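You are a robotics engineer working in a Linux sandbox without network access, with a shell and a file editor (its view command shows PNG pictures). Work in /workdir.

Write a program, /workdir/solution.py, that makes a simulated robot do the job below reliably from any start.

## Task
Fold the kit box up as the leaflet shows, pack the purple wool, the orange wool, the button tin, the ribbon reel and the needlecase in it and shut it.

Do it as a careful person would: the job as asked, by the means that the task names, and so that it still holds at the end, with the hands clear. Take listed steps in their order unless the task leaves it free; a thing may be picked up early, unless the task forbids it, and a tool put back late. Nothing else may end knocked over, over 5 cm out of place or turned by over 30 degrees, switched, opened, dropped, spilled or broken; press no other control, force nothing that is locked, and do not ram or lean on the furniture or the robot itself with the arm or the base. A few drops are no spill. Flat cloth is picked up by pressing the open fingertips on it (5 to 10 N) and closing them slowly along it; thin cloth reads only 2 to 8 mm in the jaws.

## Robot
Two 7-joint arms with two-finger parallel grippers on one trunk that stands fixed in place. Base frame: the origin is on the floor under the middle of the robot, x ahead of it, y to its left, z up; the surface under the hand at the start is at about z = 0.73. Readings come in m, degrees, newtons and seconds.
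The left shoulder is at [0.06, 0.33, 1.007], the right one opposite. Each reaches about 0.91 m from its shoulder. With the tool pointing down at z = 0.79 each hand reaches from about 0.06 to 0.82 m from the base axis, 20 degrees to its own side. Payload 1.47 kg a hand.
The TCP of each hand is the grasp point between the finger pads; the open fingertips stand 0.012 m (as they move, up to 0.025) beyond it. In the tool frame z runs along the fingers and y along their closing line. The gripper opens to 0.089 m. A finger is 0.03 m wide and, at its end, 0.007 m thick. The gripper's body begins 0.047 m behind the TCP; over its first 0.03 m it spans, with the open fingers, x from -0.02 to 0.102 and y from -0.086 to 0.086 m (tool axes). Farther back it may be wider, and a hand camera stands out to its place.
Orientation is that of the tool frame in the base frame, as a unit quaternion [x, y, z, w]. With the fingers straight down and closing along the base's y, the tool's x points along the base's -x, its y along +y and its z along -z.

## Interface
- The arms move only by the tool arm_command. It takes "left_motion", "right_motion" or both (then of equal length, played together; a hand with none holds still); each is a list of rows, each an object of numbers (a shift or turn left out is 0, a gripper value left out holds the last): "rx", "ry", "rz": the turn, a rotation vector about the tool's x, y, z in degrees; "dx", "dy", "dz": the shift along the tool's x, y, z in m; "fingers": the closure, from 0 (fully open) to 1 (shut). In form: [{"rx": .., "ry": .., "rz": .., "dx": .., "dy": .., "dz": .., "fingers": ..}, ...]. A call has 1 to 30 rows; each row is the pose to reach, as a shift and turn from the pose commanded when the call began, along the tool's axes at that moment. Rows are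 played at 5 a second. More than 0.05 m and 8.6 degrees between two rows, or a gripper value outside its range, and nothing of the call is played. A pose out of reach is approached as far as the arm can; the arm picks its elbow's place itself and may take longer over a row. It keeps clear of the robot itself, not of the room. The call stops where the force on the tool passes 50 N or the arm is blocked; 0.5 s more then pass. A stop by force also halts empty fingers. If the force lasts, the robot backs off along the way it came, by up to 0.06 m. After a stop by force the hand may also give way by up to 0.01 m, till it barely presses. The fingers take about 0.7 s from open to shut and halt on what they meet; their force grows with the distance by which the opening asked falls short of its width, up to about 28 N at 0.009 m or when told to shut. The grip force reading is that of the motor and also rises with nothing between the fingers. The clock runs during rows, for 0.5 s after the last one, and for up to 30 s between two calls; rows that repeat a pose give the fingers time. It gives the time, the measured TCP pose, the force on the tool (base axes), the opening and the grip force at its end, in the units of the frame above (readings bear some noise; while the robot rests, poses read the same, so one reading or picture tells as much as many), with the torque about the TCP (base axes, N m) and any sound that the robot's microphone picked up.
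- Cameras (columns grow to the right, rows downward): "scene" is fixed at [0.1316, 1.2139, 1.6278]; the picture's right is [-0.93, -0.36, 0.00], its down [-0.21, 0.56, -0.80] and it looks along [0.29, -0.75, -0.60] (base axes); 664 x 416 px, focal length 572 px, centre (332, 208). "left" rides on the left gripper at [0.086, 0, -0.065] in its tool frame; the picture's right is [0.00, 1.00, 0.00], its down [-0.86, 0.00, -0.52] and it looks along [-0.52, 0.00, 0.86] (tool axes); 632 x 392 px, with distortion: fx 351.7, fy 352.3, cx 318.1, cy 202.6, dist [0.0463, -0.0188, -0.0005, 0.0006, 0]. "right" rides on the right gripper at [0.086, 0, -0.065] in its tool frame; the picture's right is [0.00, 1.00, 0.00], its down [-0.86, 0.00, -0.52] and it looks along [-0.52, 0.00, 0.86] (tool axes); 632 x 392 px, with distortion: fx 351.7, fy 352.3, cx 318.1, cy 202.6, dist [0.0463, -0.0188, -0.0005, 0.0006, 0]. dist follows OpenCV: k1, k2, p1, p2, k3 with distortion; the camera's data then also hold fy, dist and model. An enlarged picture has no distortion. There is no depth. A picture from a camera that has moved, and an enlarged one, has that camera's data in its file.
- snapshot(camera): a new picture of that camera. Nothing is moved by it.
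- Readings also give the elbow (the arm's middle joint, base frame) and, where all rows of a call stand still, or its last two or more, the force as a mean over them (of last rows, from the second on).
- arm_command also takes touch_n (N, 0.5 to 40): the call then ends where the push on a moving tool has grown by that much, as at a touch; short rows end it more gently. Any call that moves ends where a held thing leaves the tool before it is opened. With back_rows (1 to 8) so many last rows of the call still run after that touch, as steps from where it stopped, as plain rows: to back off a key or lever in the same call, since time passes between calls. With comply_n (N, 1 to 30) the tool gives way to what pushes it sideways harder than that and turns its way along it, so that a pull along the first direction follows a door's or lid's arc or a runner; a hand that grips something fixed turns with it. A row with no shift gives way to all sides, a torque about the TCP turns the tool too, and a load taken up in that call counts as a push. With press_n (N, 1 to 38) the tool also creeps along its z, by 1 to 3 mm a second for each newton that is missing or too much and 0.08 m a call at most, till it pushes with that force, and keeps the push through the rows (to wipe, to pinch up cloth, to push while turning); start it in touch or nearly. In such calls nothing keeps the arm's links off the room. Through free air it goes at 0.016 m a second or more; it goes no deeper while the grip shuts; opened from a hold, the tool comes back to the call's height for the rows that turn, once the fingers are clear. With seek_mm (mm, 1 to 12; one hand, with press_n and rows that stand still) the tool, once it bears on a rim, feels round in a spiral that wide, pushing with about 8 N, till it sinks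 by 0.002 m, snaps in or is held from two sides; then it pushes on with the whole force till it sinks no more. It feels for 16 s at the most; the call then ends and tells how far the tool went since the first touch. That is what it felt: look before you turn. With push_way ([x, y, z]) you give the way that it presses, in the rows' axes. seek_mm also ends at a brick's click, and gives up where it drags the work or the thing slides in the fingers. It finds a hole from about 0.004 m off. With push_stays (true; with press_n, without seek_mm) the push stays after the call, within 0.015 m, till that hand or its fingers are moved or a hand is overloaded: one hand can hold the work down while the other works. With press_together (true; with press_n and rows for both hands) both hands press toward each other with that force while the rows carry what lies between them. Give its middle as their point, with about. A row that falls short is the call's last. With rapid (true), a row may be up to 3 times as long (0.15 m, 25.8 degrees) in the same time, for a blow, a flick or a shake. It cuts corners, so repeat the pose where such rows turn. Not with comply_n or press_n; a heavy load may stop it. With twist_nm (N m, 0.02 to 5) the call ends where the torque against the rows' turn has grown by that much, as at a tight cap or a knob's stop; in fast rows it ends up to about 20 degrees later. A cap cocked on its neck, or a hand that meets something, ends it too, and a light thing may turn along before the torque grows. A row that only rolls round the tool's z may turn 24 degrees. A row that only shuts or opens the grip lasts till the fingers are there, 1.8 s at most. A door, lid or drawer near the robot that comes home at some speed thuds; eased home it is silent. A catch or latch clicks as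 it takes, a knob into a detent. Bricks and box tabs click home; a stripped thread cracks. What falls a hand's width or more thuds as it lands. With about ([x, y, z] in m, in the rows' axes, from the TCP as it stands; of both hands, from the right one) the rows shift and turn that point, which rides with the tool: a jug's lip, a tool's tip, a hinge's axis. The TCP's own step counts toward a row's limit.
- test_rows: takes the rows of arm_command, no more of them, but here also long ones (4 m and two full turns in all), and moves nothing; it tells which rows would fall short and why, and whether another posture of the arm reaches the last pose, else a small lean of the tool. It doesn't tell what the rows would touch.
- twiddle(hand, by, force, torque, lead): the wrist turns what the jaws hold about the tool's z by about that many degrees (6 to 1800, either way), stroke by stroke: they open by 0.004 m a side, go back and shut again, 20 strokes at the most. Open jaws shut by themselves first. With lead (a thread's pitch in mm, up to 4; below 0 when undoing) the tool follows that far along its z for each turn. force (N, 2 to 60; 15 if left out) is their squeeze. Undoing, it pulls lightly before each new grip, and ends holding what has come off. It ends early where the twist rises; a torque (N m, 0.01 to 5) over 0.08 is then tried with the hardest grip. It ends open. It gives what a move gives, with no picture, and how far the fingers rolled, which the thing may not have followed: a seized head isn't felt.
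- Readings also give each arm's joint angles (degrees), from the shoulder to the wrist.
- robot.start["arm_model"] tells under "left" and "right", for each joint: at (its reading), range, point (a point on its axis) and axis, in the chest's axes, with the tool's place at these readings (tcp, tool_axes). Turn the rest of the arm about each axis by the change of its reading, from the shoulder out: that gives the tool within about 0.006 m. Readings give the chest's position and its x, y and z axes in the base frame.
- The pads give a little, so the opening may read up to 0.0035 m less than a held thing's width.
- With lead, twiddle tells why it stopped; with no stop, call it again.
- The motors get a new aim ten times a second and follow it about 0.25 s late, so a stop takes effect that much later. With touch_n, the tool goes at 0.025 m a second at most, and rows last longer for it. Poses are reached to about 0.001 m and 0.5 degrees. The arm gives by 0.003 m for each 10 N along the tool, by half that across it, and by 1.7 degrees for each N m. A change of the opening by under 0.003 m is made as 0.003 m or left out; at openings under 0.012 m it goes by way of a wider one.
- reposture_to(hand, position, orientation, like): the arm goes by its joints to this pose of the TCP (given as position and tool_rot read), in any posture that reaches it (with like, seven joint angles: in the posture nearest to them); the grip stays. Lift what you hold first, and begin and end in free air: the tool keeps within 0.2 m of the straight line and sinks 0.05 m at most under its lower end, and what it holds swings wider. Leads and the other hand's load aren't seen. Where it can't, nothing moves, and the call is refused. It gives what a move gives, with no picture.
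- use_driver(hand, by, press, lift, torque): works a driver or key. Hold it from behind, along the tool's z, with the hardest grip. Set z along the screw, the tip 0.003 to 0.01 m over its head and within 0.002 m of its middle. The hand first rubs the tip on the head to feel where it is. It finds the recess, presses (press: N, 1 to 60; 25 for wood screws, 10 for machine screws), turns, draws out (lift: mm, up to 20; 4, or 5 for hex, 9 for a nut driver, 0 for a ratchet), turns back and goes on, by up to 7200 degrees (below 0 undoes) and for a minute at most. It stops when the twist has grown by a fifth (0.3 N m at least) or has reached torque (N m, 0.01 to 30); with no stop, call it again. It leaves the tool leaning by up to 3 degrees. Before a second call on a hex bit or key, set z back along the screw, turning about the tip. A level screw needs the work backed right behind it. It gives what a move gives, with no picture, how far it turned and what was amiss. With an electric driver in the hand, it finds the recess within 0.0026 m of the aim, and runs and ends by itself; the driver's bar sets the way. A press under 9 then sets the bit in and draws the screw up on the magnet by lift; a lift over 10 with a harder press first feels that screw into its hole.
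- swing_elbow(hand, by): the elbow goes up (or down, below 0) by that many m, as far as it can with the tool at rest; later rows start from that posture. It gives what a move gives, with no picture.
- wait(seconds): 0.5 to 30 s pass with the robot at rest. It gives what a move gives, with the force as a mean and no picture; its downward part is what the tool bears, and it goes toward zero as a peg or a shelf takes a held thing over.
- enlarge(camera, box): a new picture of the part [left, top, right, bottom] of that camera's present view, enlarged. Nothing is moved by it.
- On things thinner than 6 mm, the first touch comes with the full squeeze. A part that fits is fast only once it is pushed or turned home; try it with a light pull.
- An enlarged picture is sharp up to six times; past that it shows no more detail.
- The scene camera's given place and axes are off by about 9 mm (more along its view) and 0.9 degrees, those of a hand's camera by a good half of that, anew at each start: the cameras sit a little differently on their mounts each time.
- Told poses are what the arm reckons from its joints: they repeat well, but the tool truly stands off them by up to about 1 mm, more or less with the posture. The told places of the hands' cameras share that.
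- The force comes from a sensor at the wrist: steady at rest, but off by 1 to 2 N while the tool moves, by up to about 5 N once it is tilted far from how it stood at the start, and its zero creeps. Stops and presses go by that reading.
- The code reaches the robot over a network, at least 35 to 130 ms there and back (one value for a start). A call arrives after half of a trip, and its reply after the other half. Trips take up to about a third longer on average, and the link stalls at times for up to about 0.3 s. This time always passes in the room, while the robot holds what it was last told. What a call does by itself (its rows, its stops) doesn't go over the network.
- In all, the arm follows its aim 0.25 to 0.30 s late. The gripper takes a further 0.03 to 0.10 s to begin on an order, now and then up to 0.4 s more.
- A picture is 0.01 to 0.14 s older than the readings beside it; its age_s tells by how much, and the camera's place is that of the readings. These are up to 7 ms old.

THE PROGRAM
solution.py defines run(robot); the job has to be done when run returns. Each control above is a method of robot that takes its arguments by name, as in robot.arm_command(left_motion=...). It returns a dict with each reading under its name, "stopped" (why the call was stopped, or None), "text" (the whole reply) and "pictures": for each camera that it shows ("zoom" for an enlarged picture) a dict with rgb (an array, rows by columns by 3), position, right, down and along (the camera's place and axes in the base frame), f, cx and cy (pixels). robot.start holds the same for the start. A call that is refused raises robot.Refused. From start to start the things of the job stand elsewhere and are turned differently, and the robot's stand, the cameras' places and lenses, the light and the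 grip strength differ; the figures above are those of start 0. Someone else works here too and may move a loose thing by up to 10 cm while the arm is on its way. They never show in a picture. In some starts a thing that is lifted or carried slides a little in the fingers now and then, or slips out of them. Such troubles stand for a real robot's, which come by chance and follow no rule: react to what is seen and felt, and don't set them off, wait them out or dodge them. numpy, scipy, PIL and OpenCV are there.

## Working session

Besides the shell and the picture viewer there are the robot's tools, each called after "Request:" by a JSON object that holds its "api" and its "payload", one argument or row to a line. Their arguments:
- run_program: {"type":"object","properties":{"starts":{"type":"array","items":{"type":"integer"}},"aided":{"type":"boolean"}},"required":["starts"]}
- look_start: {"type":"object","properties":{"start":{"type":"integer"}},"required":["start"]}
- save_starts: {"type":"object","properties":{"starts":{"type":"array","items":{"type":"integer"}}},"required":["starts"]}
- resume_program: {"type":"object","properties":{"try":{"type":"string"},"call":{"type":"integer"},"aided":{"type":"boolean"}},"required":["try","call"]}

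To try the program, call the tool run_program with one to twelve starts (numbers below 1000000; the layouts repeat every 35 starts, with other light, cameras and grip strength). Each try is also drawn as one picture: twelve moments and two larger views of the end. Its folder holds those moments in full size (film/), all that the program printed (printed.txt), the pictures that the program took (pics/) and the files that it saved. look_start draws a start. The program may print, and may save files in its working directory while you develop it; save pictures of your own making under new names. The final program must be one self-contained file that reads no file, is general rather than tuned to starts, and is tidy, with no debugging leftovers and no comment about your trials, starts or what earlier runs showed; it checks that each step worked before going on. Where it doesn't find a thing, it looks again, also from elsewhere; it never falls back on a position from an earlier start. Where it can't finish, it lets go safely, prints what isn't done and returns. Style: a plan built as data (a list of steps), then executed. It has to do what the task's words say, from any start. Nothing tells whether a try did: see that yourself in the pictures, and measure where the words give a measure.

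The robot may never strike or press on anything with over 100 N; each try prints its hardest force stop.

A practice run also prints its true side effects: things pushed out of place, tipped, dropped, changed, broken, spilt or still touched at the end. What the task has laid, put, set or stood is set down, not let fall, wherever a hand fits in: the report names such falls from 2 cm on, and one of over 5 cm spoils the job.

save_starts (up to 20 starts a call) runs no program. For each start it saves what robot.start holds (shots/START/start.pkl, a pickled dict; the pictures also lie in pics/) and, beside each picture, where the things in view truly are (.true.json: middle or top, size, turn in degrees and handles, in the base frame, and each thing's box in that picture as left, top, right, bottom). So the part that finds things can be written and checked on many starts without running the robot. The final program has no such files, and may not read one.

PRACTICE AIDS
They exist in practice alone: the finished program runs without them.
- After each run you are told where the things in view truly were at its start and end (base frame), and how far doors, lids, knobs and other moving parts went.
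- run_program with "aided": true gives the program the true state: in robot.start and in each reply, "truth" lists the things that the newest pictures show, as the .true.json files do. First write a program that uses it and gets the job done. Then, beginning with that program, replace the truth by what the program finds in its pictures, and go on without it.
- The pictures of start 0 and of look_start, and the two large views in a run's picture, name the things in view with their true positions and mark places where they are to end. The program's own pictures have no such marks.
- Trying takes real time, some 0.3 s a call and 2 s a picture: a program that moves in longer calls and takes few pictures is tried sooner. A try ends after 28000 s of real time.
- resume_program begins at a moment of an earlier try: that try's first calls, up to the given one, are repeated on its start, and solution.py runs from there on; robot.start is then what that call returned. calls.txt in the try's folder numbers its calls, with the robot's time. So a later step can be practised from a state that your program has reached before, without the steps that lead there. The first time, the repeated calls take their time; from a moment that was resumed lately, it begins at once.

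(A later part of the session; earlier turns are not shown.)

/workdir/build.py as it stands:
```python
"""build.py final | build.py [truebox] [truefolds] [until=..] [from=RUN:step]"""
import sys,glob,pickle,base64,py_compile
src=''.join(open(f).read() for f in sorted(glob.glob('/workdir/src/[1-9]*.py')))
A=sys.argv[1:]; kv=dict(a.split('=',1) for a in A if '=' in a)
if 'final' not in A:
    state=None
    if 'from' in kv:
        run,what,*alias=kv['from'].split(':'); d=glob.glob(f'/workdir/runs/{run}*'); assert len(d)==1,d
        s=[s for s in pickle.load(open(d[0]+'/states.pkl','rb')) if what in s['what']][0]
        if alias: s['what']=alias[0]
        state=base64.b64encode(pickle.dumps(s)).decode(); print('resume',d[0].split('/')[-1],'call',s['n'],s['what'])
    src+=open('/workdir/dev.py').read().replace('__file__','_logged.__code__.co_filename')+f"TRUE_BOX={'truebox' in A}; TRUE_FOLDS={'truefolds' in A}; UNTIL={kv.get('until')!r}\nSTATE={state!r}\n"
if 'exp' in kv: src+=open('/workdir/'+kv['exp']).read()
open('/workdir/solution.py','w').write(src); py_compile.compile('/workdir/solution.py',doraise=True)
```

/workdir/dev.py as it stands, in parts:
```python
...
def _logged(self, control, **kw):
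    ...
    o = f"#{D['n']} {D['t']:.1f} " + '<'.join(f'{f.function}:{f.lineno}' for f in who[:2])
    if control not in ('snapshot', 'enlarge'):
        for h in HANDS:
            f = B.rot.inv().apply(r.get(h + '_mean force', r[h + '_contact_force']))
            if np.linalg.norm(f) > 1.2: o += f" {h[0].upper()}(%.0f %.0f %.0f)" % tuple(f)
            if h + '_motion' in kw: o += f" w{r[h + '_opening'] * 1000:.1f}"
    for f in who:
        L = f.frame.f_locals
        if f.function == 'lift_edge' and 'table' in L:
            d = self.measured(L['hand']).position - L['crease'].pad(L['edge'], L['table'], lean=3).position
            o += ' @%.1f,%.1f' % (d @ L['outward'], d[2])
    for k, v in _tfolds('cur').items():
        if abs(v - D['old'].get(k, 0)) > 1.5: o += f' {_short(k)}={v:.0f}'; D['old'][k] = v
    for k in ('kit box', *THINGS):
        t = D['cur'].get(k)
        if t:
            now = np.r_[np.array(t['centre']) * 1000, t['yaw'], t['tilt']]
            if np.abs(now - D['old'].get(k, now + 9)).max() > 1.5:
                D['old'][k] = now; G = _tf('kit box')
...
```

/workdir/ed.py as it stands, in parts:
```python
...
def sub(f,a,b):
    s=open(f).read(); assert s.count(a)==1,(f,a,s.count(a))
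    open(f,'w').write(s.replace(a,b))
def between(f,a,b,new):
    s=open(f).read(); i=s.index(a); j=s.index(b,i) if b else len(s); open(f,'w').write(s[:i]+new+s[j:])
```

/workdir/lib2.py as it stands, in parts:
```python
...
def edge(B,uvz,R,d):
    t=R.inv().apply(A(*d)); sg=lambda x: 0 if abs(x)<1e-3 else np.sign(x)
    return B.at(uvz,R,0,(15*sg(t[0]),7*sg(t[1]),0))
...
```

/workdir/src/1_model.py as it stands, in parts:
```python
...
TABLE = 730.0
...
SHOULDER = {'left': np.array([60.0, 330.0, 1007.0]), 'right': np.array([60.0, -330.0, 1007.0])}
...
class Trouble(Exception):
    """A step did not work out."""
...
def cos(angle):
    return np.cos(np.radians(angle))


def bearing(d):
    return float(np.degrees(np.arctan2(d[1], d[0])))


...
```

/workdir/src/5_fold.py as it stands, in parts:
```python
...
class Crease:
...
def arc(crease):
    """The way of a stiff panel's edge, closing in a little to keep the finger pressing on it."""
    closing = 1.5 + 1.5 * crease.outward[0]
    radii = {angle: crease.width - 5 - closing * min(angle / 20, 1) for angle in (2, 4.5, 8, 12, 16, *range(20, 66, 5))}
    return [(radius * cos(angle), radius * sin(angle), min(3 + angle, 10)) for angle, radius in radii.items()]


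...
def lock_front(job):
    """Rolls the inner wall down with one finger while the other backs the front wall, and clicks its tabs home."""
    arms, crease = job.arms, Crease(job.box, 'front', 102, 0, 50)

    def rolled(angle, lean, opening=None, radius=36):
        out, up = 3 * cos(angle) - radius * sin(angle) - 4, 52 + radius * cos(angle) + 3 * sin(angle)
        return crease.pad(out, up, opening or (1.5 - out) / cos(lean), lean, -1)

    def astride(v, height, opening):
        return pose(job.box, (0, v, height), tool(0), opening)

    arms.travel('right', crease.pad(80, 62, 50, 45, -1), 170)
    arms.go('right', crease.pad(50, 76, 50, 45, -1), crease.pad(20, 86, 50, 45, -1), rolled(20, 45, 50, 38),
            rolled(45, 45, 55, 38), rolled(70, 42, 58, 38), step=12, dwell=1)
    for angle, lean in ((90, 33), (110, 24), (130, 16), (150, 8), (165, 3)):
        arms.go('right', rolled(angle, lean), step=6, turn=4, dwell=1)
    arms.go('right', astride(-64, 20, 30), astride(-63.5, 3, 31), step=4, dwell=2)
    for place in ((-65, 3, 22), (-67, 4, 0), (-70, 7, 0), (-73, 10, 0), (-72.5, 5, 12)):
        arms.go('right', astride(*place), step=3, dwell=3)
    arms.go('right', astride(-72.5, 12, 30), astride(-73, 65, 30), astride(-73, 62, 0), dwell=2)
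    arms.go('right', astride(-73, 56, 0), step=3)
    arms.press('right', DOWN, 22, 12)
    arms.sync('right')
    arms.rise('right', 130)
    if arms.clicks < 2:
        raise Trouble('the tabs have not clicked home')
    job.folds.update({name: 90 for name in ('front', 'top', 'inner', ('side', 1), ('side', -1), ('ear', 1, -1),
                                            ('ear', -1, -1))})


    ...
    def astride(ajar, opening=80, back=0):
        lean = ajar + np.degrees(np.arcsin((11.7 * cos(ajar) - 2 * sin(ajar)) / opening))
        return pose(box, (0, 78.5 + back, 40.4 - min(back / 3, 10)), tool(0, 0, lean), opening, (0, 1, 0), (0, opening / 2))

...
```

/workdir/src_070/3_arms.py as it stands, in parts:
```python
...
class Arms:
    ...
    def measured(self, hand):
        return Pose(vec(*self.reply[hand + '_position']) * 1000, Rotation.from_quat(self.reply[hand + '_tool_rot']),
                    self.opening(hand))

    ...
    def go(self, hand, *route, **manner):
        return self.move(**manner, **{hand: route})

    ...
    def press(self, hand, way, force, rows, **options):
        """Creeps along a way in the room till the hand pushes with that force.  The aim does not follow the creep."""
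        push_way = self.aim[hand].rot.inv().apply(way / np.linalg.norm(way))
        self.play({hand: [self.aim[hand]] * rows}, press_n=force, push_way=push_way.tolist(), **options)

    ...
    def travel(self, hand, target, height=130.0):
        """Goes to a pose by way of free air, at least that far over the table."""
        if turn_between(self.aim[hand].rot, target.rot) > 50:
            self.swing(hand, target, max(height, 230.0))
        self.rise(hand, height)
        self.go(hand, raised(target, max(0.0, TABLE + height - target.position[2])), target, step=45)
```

```bash
cd /workdir && grep -n "def lift_edge" -A22 src_070/5_fold.py; grep -A3 "raise the front wall" runs/073_start16/log.txt | head -40
```

```text
27:def lift_edge(job, hand, crease, way):
28-    """Presses a finger's pad on the edge of a flat panel and lifts it along a way of (out, up, lean)."""
29-    arms, edge, outward = job.arms, crease.width, crease.box.rot.apply(crease.outward)
30-    arms.travel(hand, crease.pad(edge + 7, 7, lean=3))
31-    through = crease.pad(edge + 7, -5, lean=3)
32-    if not arms.go(hand, through, step=3, touch=2):
33-        raise Trouble('the table is not where it should be')
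34-    table = arms.aim[hand].position[2] - through.position[2] - 5
35-    # The arm gives upward when it pulls toward its shoulder, and downward when it pushes away from it.
36-    level = table - 2.2 - 0.7 * cos(bearing(outward) - bearing(through.position - SHOULDER[hand]))
37-    arms.go(hand, *(crease.pad(edge + out, up, lean=3) for out, up in (
38-        (6, table + 0.3), (-1, table + 0.3), (-1, table + 0.3), (-1.5, level))), step=4)
39-    arms.press(hand, -outward, 10, 7)
40-    arms.aim[hand] = crease.pad(edge - 5, level, lean=3)
41-    arms.go(hand, *(crease.pad(out, level + up, lean=lean) for out, up, lean in way), step=10)
42-
43-
44-def arc(crease):
45-    """The way of a stiff panel's edge, with the finger kept pressing on it."""
46-    return [((crease.width - 5) * cos(angle), (crease.width - 5) * sin(angle), min(3 + angle, 10))
47-            for angle in (2, 4.5, 8, 12, 16, *range(20, 66, 5))]
48-
49-
[231 #121] == raise the front wall (cpu 15)
[268 #142]   box 482 167 -3.0 True err(-0.3 0.8 0.0) 1130/1440 err(-0.3 0.8 0.0) 1130/1440
[268 #142]   fold front -12.0 true -0.0
[268 #142] raise the front wall: the crease stands at -12 degrees
[285 #153]   box 478 167 -3.0 True err(-0.8 0.7 0.0) 1220/1440 err(-0.8 0.7 0.0) 1220/1440
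[322 #174]   box 478 167 -3.0 True err(-1.0 0.9 -0.0) 965/1650 err(-1.0 0.9 -0.0) 965/1650
[322 #174]   fold front -15.0 true -0.0
[322 #174] raise the front wall: the crease stands at -15 degrees
[339 #185]   box 475 168 -2.9 True err(-0.1 0.9 0.1) 1220/1450 err(-0.1 0.9 0.1) 1220/1450
[377 #206]   box 475 167 -2.9 True err(0.5 0.5 0.1) 980/1660 err(0.5 0.5 0.1) 980/1660
[377 #206]   fold front -15.0 true -0.0
[377 #206] raise the front wall: the crease stands at -15 degrees
[393 #217]   box 472 168 -3.0 True err(-0.2 0.9 0.0) 1180/1450 err(-0.2 0.9 0.0) 1180/1450
[424 #233]   box 472 170 -2.8 True err(-1.0 1.6 0.2) 1870/2040 err(-1.0 1.6 0.2) 1870/2040
[424 #233]   fold front 45.0 true 45.9
```

```bash
cd /workdir && cat ed.py && python3 - <<'E'
from ed import *
between(F, 'def lift_edge(job, hand, crease, way):', 'def arc(crease):', '''def catch_edge(arms, hand, crease, sink):
    """Slides a finger over the table till its pad presses on the edge of a flat panel.  Gives how far out and up
    of their reckoned places the edge and the table were felt, or None if the finger has slipped over the edge."""
    def pad(out, up):
        return crease.pad(crease.width + out, up, lean=3)

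    outward = crease.box.rot.apply(crease.outward)
    arms.travel(hand, pad(7, 7), 55 if arms.aim[hand].position[2] < TABLE + 55 else 130)
    if not arms.go(hand, pad(7, -5), step=3, touch=2):
        raise Trouble('the table is not where it should be')
    table = arms.aim[hand].position[2] - pad(7, 0).position[2]
    # The arm gives upward when it pulls toward its shoulder, and downward when it pushes away from it.
    level = table - 2.0 - 0.9 * cos(bearing(outward) - bearing(pad(0, 0).position - SHOULDER[hand]))
    arms.go(hand, pad(6, table - sink), pad(-1, table - sink), pad(-1, table - sink), pad(-1.5, level), step=4)
    for _ in range(4):
        arms.press(hand, -outward, 11, 6)
        felt, force = (arms.measured(hand).position - pad(-3, level).position) @ outward, arms.force(hand)
        arms.aim[hand] = pad(felt - 5, level)
        if felt < -5:
            return None
        if force @ outward > 8 and force[2] < 4:
            break
        level += 0.25 * max(force[2] - 2, 0)
        arms.go(hand, pad(felt - 5, level))
    return felt, level


def lift_edge(job, hand, crease, way):
    """Lifts the edge of a flat panel by the friction of a finger's pad, along a way of (out, up, lean)."""
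    for sink in (0.5, 1.2, 2.0):
        caught = catch_edge(job.arms, hand, crease, sink)
        if caught:
            job.arms.go(hand, *(crease.pad(out + caught[0], up + caught[1], lean=lean) for out, up, lean in way),
                        step=10)
            return
    raise Trouble('the finger slips over the edge')


''')
between(F, "    arms.travel('right', crease.pad(80, 62, 50, 45, -1), 170)", "    arms.go('right', astride(-64, 20, 30)", '''    arms.travel('right', crease.pad(72, 52, 45, 45, -1), 170)
    arms.go('right', crease.pad(42, 58, 45, 45, -1), crease.pad(15, 66, 45, 45, -1), rolled(20, 45, 14, 45), step=12)
    arms.go('right', rolled(45, 45, 15, 42), rolled(70, 42, 16, 40), step=4, dwell=1)
    for angle, lean, radius in ((90, 36, 17), (110, 28, 18), (130, 18, 23), (150, 8, 31), (165, 3, 36)):
        arms.go('right', rolled(angle, lean, radius), step=4, turn=4, dwell=1)
''')
sub(F, "def rolled(angle, lean, opening=None, radius=36):", "def rolled(angle, lean, radius, opening=None):")
E
sed -i "s/if f.function == 'lift_edge' and 'table' in L:/if f.function == 'catch_edge' and 'table' in L:/; s/d = self.measured(L\['hand'\]).position - L\['crease'\].pad(L\['edge'\], L\['table'\], lean=3).position/d = np.array(r[L['hand'] + '_position']) * 1000 - L['pad'](0, L['table']).position/; s/o += ' @%.1f,%.1f' % (d @ L\['outward'\], d\[2\])/o += ' @%.1f,%.1f T%.1f' % (d @ L['outward'], d[2], L['table'])/" dev.py; grep -n "catch_edge" -A3 dev.py
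python3 build.py "from=073_start10:raise the front" "until=back ear"
```

```text
V,A,J,F='src/2_vision.py','src/3_arms.py','src/4_job.py','src/5_fold.py'
def sub(f,a,b):
    s=open(f).read(); assert s.count(a)==1,(f,a,s.count(a))
    open(f,'w').write(s.replace(a,b))
def between(f,a,b,new):
    s=open(f).read(); i=s.index(a); j=s.index(b,i) if b else len(s); open(f,'w').write(s[:i]+new+s[j:])
37:        if f.function == 'catch_edge' and 'table' in L:
38-            d = np.array(r[L['hand'] + '_position']) * 1000 - L['pad'](0, L['table']).position
39-            o += ' @%.1f,%.1f T%.1f' % (d @ L['outward'], d[2], L['table'])
40-    for k, v in _tfolds('cur').items():
resume 073_start10 call 167 raise the front wall
```

Request:
{"api": "resume_program", "payload": {
  "try": "073_start10",
  "call": 167,
  "aided": true
}}

```text
start 10: the program ran to its end; ended at 437 s after 74 calls; force stops 2, the hardest at 50 N; side effects: kit box is still touched; picture: runs/074_start10/film.png
truly, at the start (base frame, m): kit box middle [0.537, 0.155, 0.731], turned 118.0 degrees; purple wool middle [0.639, -0.044, 0.739], turned 102.0 degrees; kit box inside top [0.536, 0.154, 0.733], turned 118.0 degrees; orange wool middle [0.731, -0.183, 0.739], turned -156.0 degrees; button tin middle [0.517, -0.191, 0.739], turned -148.0 degrees; ribbon reel middle [0.718, -0.042, 0.738], turned -95.0 degrees; needlecase middle [0.874, -0.13, 0.738], turned 12.0 degrees; kit box right back ear middle [0.391, 0.214, 0.731], turned to 0.0 degrees (shut 90.0, open 0.0); kit box back wall middle [0.448, 0.107, 0.731], turned to -0.0 degrees (shut 90.0, open 0.0); kit box right side middle [0.48, 0.262, 0.731], turned to 0.0 degrees (shut 90.0, open 0.0); kit box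 right lid wing middle [0.308, 0.158, 0.731], turned to 0.0 degrees (shut 90.0, open 0.0); kit box lid middle [0.363, 0.062, 0.731], turned to 0.0 degrees (shut 90.0, open 0.0); kit box right front ear middle [0.57, 0.31, 0.731], turned to -0.0 degrees (shut 90.0, open 0.0); kit box front wall middle [0.626, 0.203, 0.731], turned to -0.0 degrees (shut 90.0, open 0.0); kit box left back ear middle [0.505, 0.001, 0.731], turned to 0.0 degrees (shut 90.0, open 0.0); kit box lid flap middle [0.282, 0.019, 0.731], turned to 0.0 degrees (shut 90.0, open 0.0)
truly, at the end (base frame, m): kit box middle [0.487, 0.164, 0.731], turned -2.0 degrees; purple wool middle [0.62, -0.112, 0.739], turned 90.0 degrees; kit box inside top [0.487, 0.166, 0.733], turned -2.0 degrees; orange wool middle [0.731, -0.183, 0.739], turned -156.0 degrees; button tin middle [0.517, -0.191, 0.739], turned -148.0 degrees; ribbon reel middle [0.641, -0.201, 0.738], turned -106.0 degrees; needlecase middle [0.874, -0.13, 0.738], turned 12.0 degrees; kit box back wall middle [0.49, 0.265, 0.732], turned to 0.3 degrees (shut 90.0, open 0.0); kit box wall top middle [0.484, 0.09, 0.78], turned to 92.1 degrees (shut 90.0, open 0.0); kit box inner wall middle [0.484, 0.094, 0.756], turned to 87.1 degrees (shut 90.0, open 0.0); kit box front wall middle [0.484, 0.087, 0.756], turned to 89.4 degrees (shut 90.0, open 0.0); kit box right side middle [0.583, 0.16, 0.756], turned to 90.1 degrees (shut 90.0, open 0.0); kit box right front ear middle [0.551, 0.088, 0.756], turned to 89.6 degrees (shut 90.0, open 0.0); kit box right back ear middle [0.605, 0.253, 0.756], turned to -41.8 degrees (shut 90.0, open 0.0); kit box left side middle [0.366, 0.168, 0.732], turned to 0.8 degrees (shut 90.0, open 0.0); kit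 box left back ear middle [0.369, 0.269, 0.732], turned to 0.9 degrees (shut 90.0, open 0.0)
truly, parts that move: kit box right back ear turns from 90 (shut) to 0 (open) degrees: 0 at the start, -78.8 to 0 on the way, -41.8 at the end; kit box back wall turns from 90 (shut) to 0 (open) degrees: -0 at the start, -0 to 1 on the way, 0.3 at the end; kit box right side turns from 90 (shut) to 0 (open) degrees: 0 at the start, 0 to 161.2 on the way, 90.1 at the end; kit box right lid wing turns from 90 (shut) to 0 (open) degrees: 0 at the start, 0 to 0 on the way, -0 at the end; kit box lid turns from 90 (shut) to 0 (open) degrees: 0 at the start, -0.3 to 0 on the way, -0.1 at the end; kit box right front ear turns from 90 (shut) to 0 (open) degrees: -0 at the start, -78.9 to 137 on the way, 89.6 at the end; kit box front wall turns from 90 (shut) to 0 (open) degrees: -0 at the start, -0 to 94.2 on the way, 89.4 at the end; kit box left back ear turns from 90 (shut) to 0 (open) degrees: 0 at the start, 0 to 0.9 on the way, 0.9 at the end
```

```bash
cd /workdir && cat runs/074_start10/log.txt | cut -c1-150; grep -v ">>" runs/074_start10/detail.txt | cut -c1-190 | head -80; grep -n "side" runs/073_start10/log.txt; wc -l runs/074_start10/calls.txt
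```

```text
[306 #167] == raise the front wall (cpu 1)
[338 #185]   box 486 166 -2.1 True err(0.3 2.7 -0.1) 825/1445 err(0.3 2.8 -0.1) 900/1590
[338 #185]   fold front 42.0 true 45.1
[338 #185] == roll the front wall over and lock it (cpu 3)
[375 #204] roll the front wall over and lock it: the tabs have not clicked home
[400 #220]   box 487 165 -2.0 True err(-0.4 1.5 0.0) 675/1085 err(-2.2 1.7 -0.4) 545/1405
[437 #241] end e++=-42 bac=0 s+=90 w+=-0 lid=-0 e+-=90 fro=89 e-+=1 fla=0 w-=0 s-=1 top=92 e--=0 inn=87
#168 307.7 swing:524<travel:532 L(1 -0 30) s+=87 e+-=76 KIT[486 161 1 y-3 t0] PUR[620 -112 9 y90 t0] ORA[731 -183 9 y-156 t0] BUT[517 -191 9 y-148 t0] RIB[641 -201 8 y-106 t0] NEE[874 -130 8
#169 309.6 travel:534<catch_edge:994 L(1 0 30) w80.9
#170 311.1 catch_edge:995<lift_edge:1017 L(1 0 30) w80.9 STOP row 4 (right hand): the force on the tool changed by as much as 
#171 312.7 catch_edge:1000<lift_edge:1017 L(1 0 29) R(-2 -2 3) w81.6 @-1.0,-0.1 T-0.0
#172 315.0 press:510<catch_edge:1002 L(1 0 29) R(-2 -8 4) w84.0 @-4.0,-1.4 T-0.0
#173 315.8 catch_edge:1010<lift_edge:1017 L(1 1 29) R(-2 -9 4) w84.0 @-4.0,-1.4 T-0.0
#174 317.6 press:510<catch_edge:1002 L(1 1 29) R(-2 -10 4) w84.0 @-4.4,-1.6 T-0.0
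#175 318.4 catch_edge:1010<lift_edge:1017 L(1 1 29) R(-2 -11 3) w84.0 @-4.4,-1.5 T-0.0
#176 320.2 press:510<catch_edge:1002 L(1 1 30) R(-2 -11 3) w83.6 @-4.4,-1.3 T-0.0
#177 324.6 lift_edge:1019<crease_front:1073 L(0 1 30) R(-0 -2 1) w81.6 inn=23 top=39 fro=42 e+-=79 s+=83 KIT[486 163 1 y-2 t0]
#178 326.2 crease_front:1076 L(1 1 30) R(-1 -1 -0) w35.6 inn=17 top=30 fro=69 e+-=86
#179 328.4 crease_front:1077 L(1 1 30) R(0 0 3) w31.2 inn=26 top=46 fro=91 e+-=95
#180 331.2 crease_front:1078 L(0 2 31) w30.4 inn=11 top=21 fro=45 e+-=80
#181 332.4 rise:515<crease_front:1080 L(0 1 31) w30.4
#182 333.7 rise:515<swing:521 L(0 1 30) w30.4
#183 337.2 swing:524<travel:532 L(0 1 30)
#184 338.4 travel:534<look_at_box:589 L(0 1 30) w88.8
#185 338.4 look:451<look_at_box:590
#186 343.5 swing:524<travel:532 L(0 1 30)
#187 345.1 travel:534<lock_front:1095 L(0 1 31) w45.2
#188 347.3 lock_front:1096 L(0 1 31) R(1 -2 0) w45.2 top=24 fro=91 e+-=92
#189 349.4 lock_front:1097 L(1 1 30) R(-1 -3 5) w41.2 top=40 inn=18 e+-=107
#190 351.4 lock_front:1099 L(1 1 30) R(-2 -3 8) w28.3 top=51 inn=20 fro=93 e+-=118
#191 353.1 lock_front:1099 L(1 1 30) R(-3 -4 9) w28.9 top=63 e+-=125
#192 355.0 lock_front:1099 L(1 1 29) R(-6 -6 19) w32.4
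#193 356.4 lock_front:1099 L(2 2 29) R(-10 -9 29) w35.6 top=65
#194 357.6 lock_front:1099 L(1 1 30) R(-3 -7 18) w31.2 top=60 inn=13 e+-=133
#195 360.1 lock_front:1100 L(2 2 29) R(-8 -17 27) w37.6 top=65 inn=20 e+-=137
#196 361.4 lock_front:1102 L(1 2 29) R(-7 -14 25) w37.6
#197 362.8 lock_front:1102 L(1 2 29) R(-5 -10 22) w37.6
#198 364.4 lock_front:1102 L(1 2 30) R(-0 -4 15) w36.8 top=68 e+-=132 s+=85
#199 366.0 lock_front:1102 L(1 2 30) R(3 1 9) w35.6 top=72 fro=88 e+-=119
#200 367.6 lock_front:1102 L(1 2 30) R(2 -1 11) w36.4 top=75 e+-=92 s+=88
#201 369.4 lock_front:1103 L(0 2 31) R(-1 -1 1) w33.1 inn=11 top=46 fro=74 e+-=88
#202 370.4 lock_front:1104 L(1 2 30) R(-1 -1 5) w33.1 top=56
#203 373.4 press:510<lock_front:1105 L(1 2 30) R(-6 -4 18) w33.1 inn=14 top=93 fro=71 s+=90
#204 374.6 rise:515<lock_front:1107 L(1 2 30) w33.1 inn=11 top=51 fro=56
#205 381.0 fingers:505<let_go:1299 L(0 2 31) w43.6 fro=54
#206 382.4 rise:515<let_go:1300 L(0 2 31) w43.6
#207 383.7 press:510<unpin:617 L(3 0 12) w0.0 KIT[482 163 1 y-2 t0] STOP row 4 (left hand): the held thing left the tool; the commanded p
#208 384.5 press:510<unpin:617 L(-1 -0 4) w0.0 KIT[486 163 1 y-2 t0]
#209 385.5 press:510<unpin:617 L(-0 -0 2) w0.0
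#210 386.9 rise:515<take_hold:632 w0.0 e++=-42
#211 388.3 fingers:505<let_go:1299 w10.0
#212 389.5 rise:515<let_go:1300 w10.0
#213 390.4 rise:515<swing:521 w43.6
#214 392.5 swing:524<travel:532
#215 393.7 travel:534<take_hold:635 w88.4
#216 395.4 travel:534<pin:607 w0.0
#217 396.8 pin:608<take_hold:637 w0.0
#218 399.2 press:510<pin:609 L(-3 -1 26) w0.0
#219 400.2 travel:534<look_at_box:589 L(0 -1 30) w88.4
#220 400.2 look:451<look_at_box:590
#221 404.6 swing:524<travel:532 L(1 -1 29)
#222 406.2 travel:534<lock_front:1095 L(0 -1 30) w45.6
#223 408.4 lock_front:1096 L(0 -1 30) w45.6 fro=78
#224 410.0 lock_front:1097 L(0 -1 30) R(1 0 2) w40.0 top=63 fro=85
#225 411.4 lock_front:1099 L(0 -1 29) R(0 -1 -0) w29.3 top=68 inn=15 fro=89 e+-=90
#226 412.7 lock_front:1099 L(0 -1 29) R(0 -1 1) w26.4 top=73 fro=90 STOP row 2 (right hand): the held thing left the tool; the commanded 
#227 413.5 lock_front:1099 L(0 -1 29) R(1 -1 3) w26.8 top=81
#228 414.3 lock_front:1099 L(0 -1 29) R(0 -2 4) w26.8
#229 415.7 lock_front:1099 L(0 -1 29) R(-0 -2 6) w26.8 top=96 inn=18
#230 417.6 lock_front:1099 L(1 -1 29) R(-2 -4 12) w26.0 top=99 inn=33
#231 419.4 lock_front:1099 L(1 -1 29) R(-1 -3 12) w20.0 inn=58
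#232 421.8 lock_front:1100 L(0 -1 29) R(-1 1 3) w32.0 inn=54
#233 423.2 lock_front:1102 L(0 -1 29) R(-2 -2 5) w26.8 inn=62 top=97
#234 424.8 lock_front:1102 L(0 -1 29) R(-1 -1 3) w23.7 inn=75 fro=89 top=88
#235 426.9 lock_front:1102 L(0 -1 29) R(0 -0 -2) w16.0 inn=99 top=73
#236 428.5 lock_front:1102 L(-0 -1 30) R(-0 -0 -6) w9.2 inn=109 top=71 KIT[487 164 3 y-2 t1]
#237 430.1 lock_front:1102 L(0 -1 29) w12.7 inn=99 top=80 KIT[487 164 1 y-2 t0]
#238 431.9 lock_front:1103 L(0 -1 29) w0.0
#239 432.9 lock_front:1104 L(0 -1 29) w0.0
#240 435.9 press:510<lock_front:1105 L(1 -1 29) R(-7 -5 19) w0.0 top=92 inn=87 fro=91 heard: click, click
#241 437.1 rise:515<lock_front:1107 L(-1 -0 30) w0.0
15:[183 #107] == raise the right side (cpu 9)
18:[223 #127]   fold ('side', 1) 96.0 true 93.0
19:[223 #127] == raise the left side (cpu 12)
21:[251 #140]   fold ('side', -1) 93.0 true 91.8
241 runs/074_start10/calls.txt
```

View /workdir/runs/074_start10/film.png

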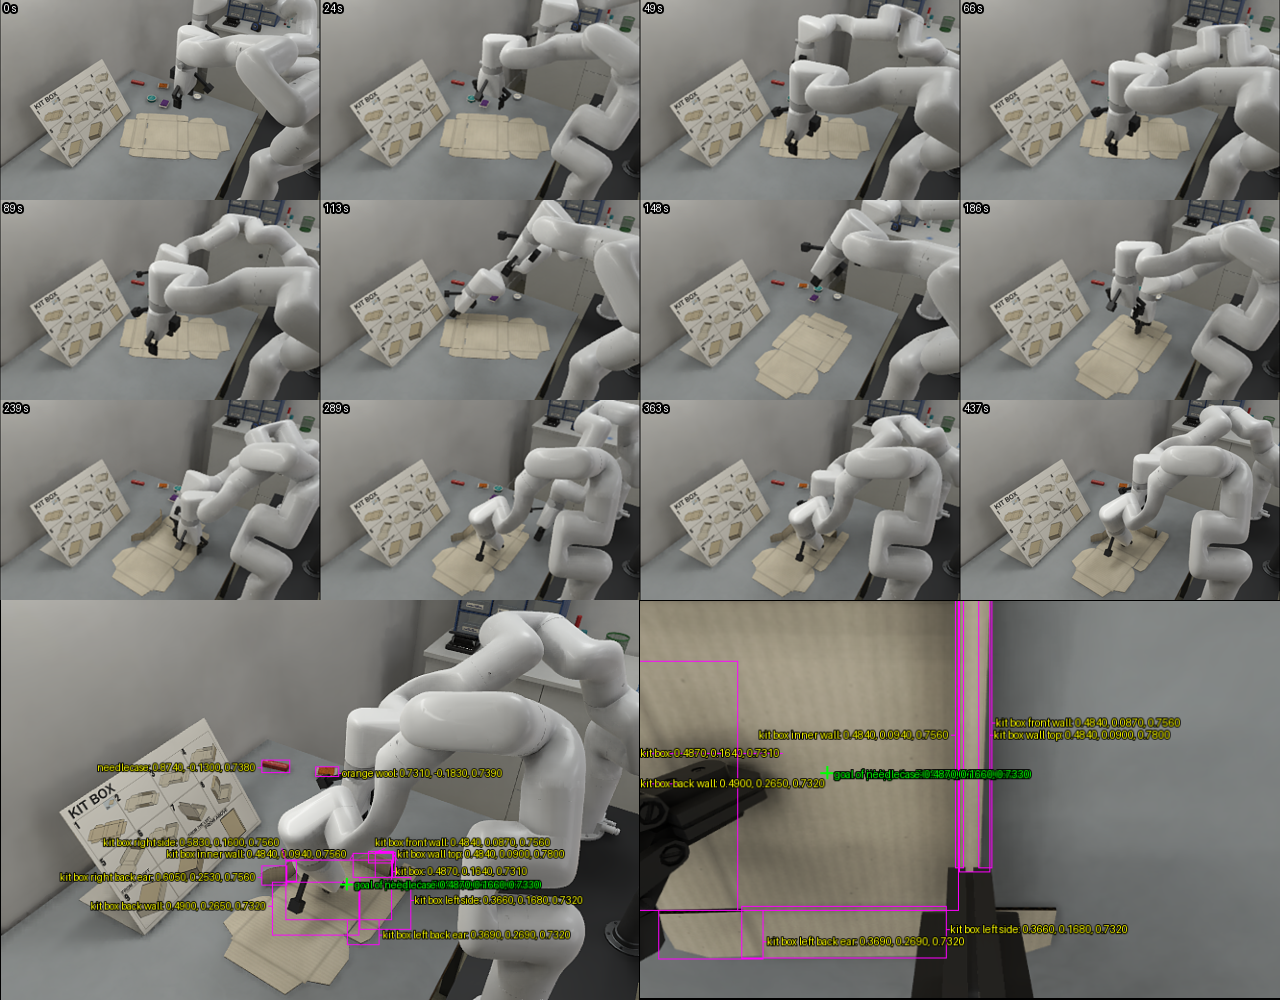

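```bash
cd /workdir && python3 - <<'E'
from ed import *
sub(F, "    arms.travel(hand, pad(7, 7), 55 if arms.aim[hand].position[2] < TABLE + 55 else 130)\n", "")
sub(F, """        if felt < -5:
            return None
""", """        if felt < -5:
            arms.go(hand, pad(felt, 7), pad(7, 7), step=10)
            return None
""")
sub(F, """    for sink in (0.5, 1.2, 2.0):
""", """    job.arms.travel(hand, crease.pad(crease.width + 7, 7, lean=3))
    for sink in (0.5, 1.2, 2.0):
""")
E
grep -h "fold ('side'" runs/07[03]_*/log.txt | awk '{print $NF}' | sort -n | tr '\n' ' '; python3 build.py
cat > lf.sh <<'E'
#!/bin/bash
for d in /workdir/runs/$1*; do echo "-- ${d##*/}"; grep -v ">>" $d/detail.txt | grep "lift_edge\|catch_edge" | grep -v "travel" | sed 's/.*changed by as much.*/\n/; s/catch_edge:[0-9]*<lift_edge:[0-9]*//; s/lift_edge:[0-9]*<//; s/press:[0-9]*<catch_edge:[0-9]*/P/; s/STOP row \([0-9]*\).*/S\1/; s/ [A-Z][A-Z][A-Z]\[[^]]*\]//g; s/ e[+-][+-]=[-0-9]*//g; s/:[0-9]* / /; s/[LR]([-0-9 ]* [23][0-9])//; s/ w[0-9][0-9.]*//; s/ T[-0-9.]*//' | cut -d' ' -f3- | sed 's/fold_//; s/raise_//; s/crease_//' | awk '{ if ($0=="") printf "\n"; else printf "%s|", $0 }' | sed 's/  */ /g' | grep -v "^$"; echo; done
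E
```

```text
0.1 10.2 90.7 91.4 91.7 91.7 91.7 91.8 91.8 92.0 92.0 92.0 92.0 92.0 92.1 92.2 92.2 92.2 92.2 92.3 92.4 92.4 92.4 92.4 92.4 92.5 92.5 92.5 92.5 92.5 92.6 93.0 93.0 93.1 
```

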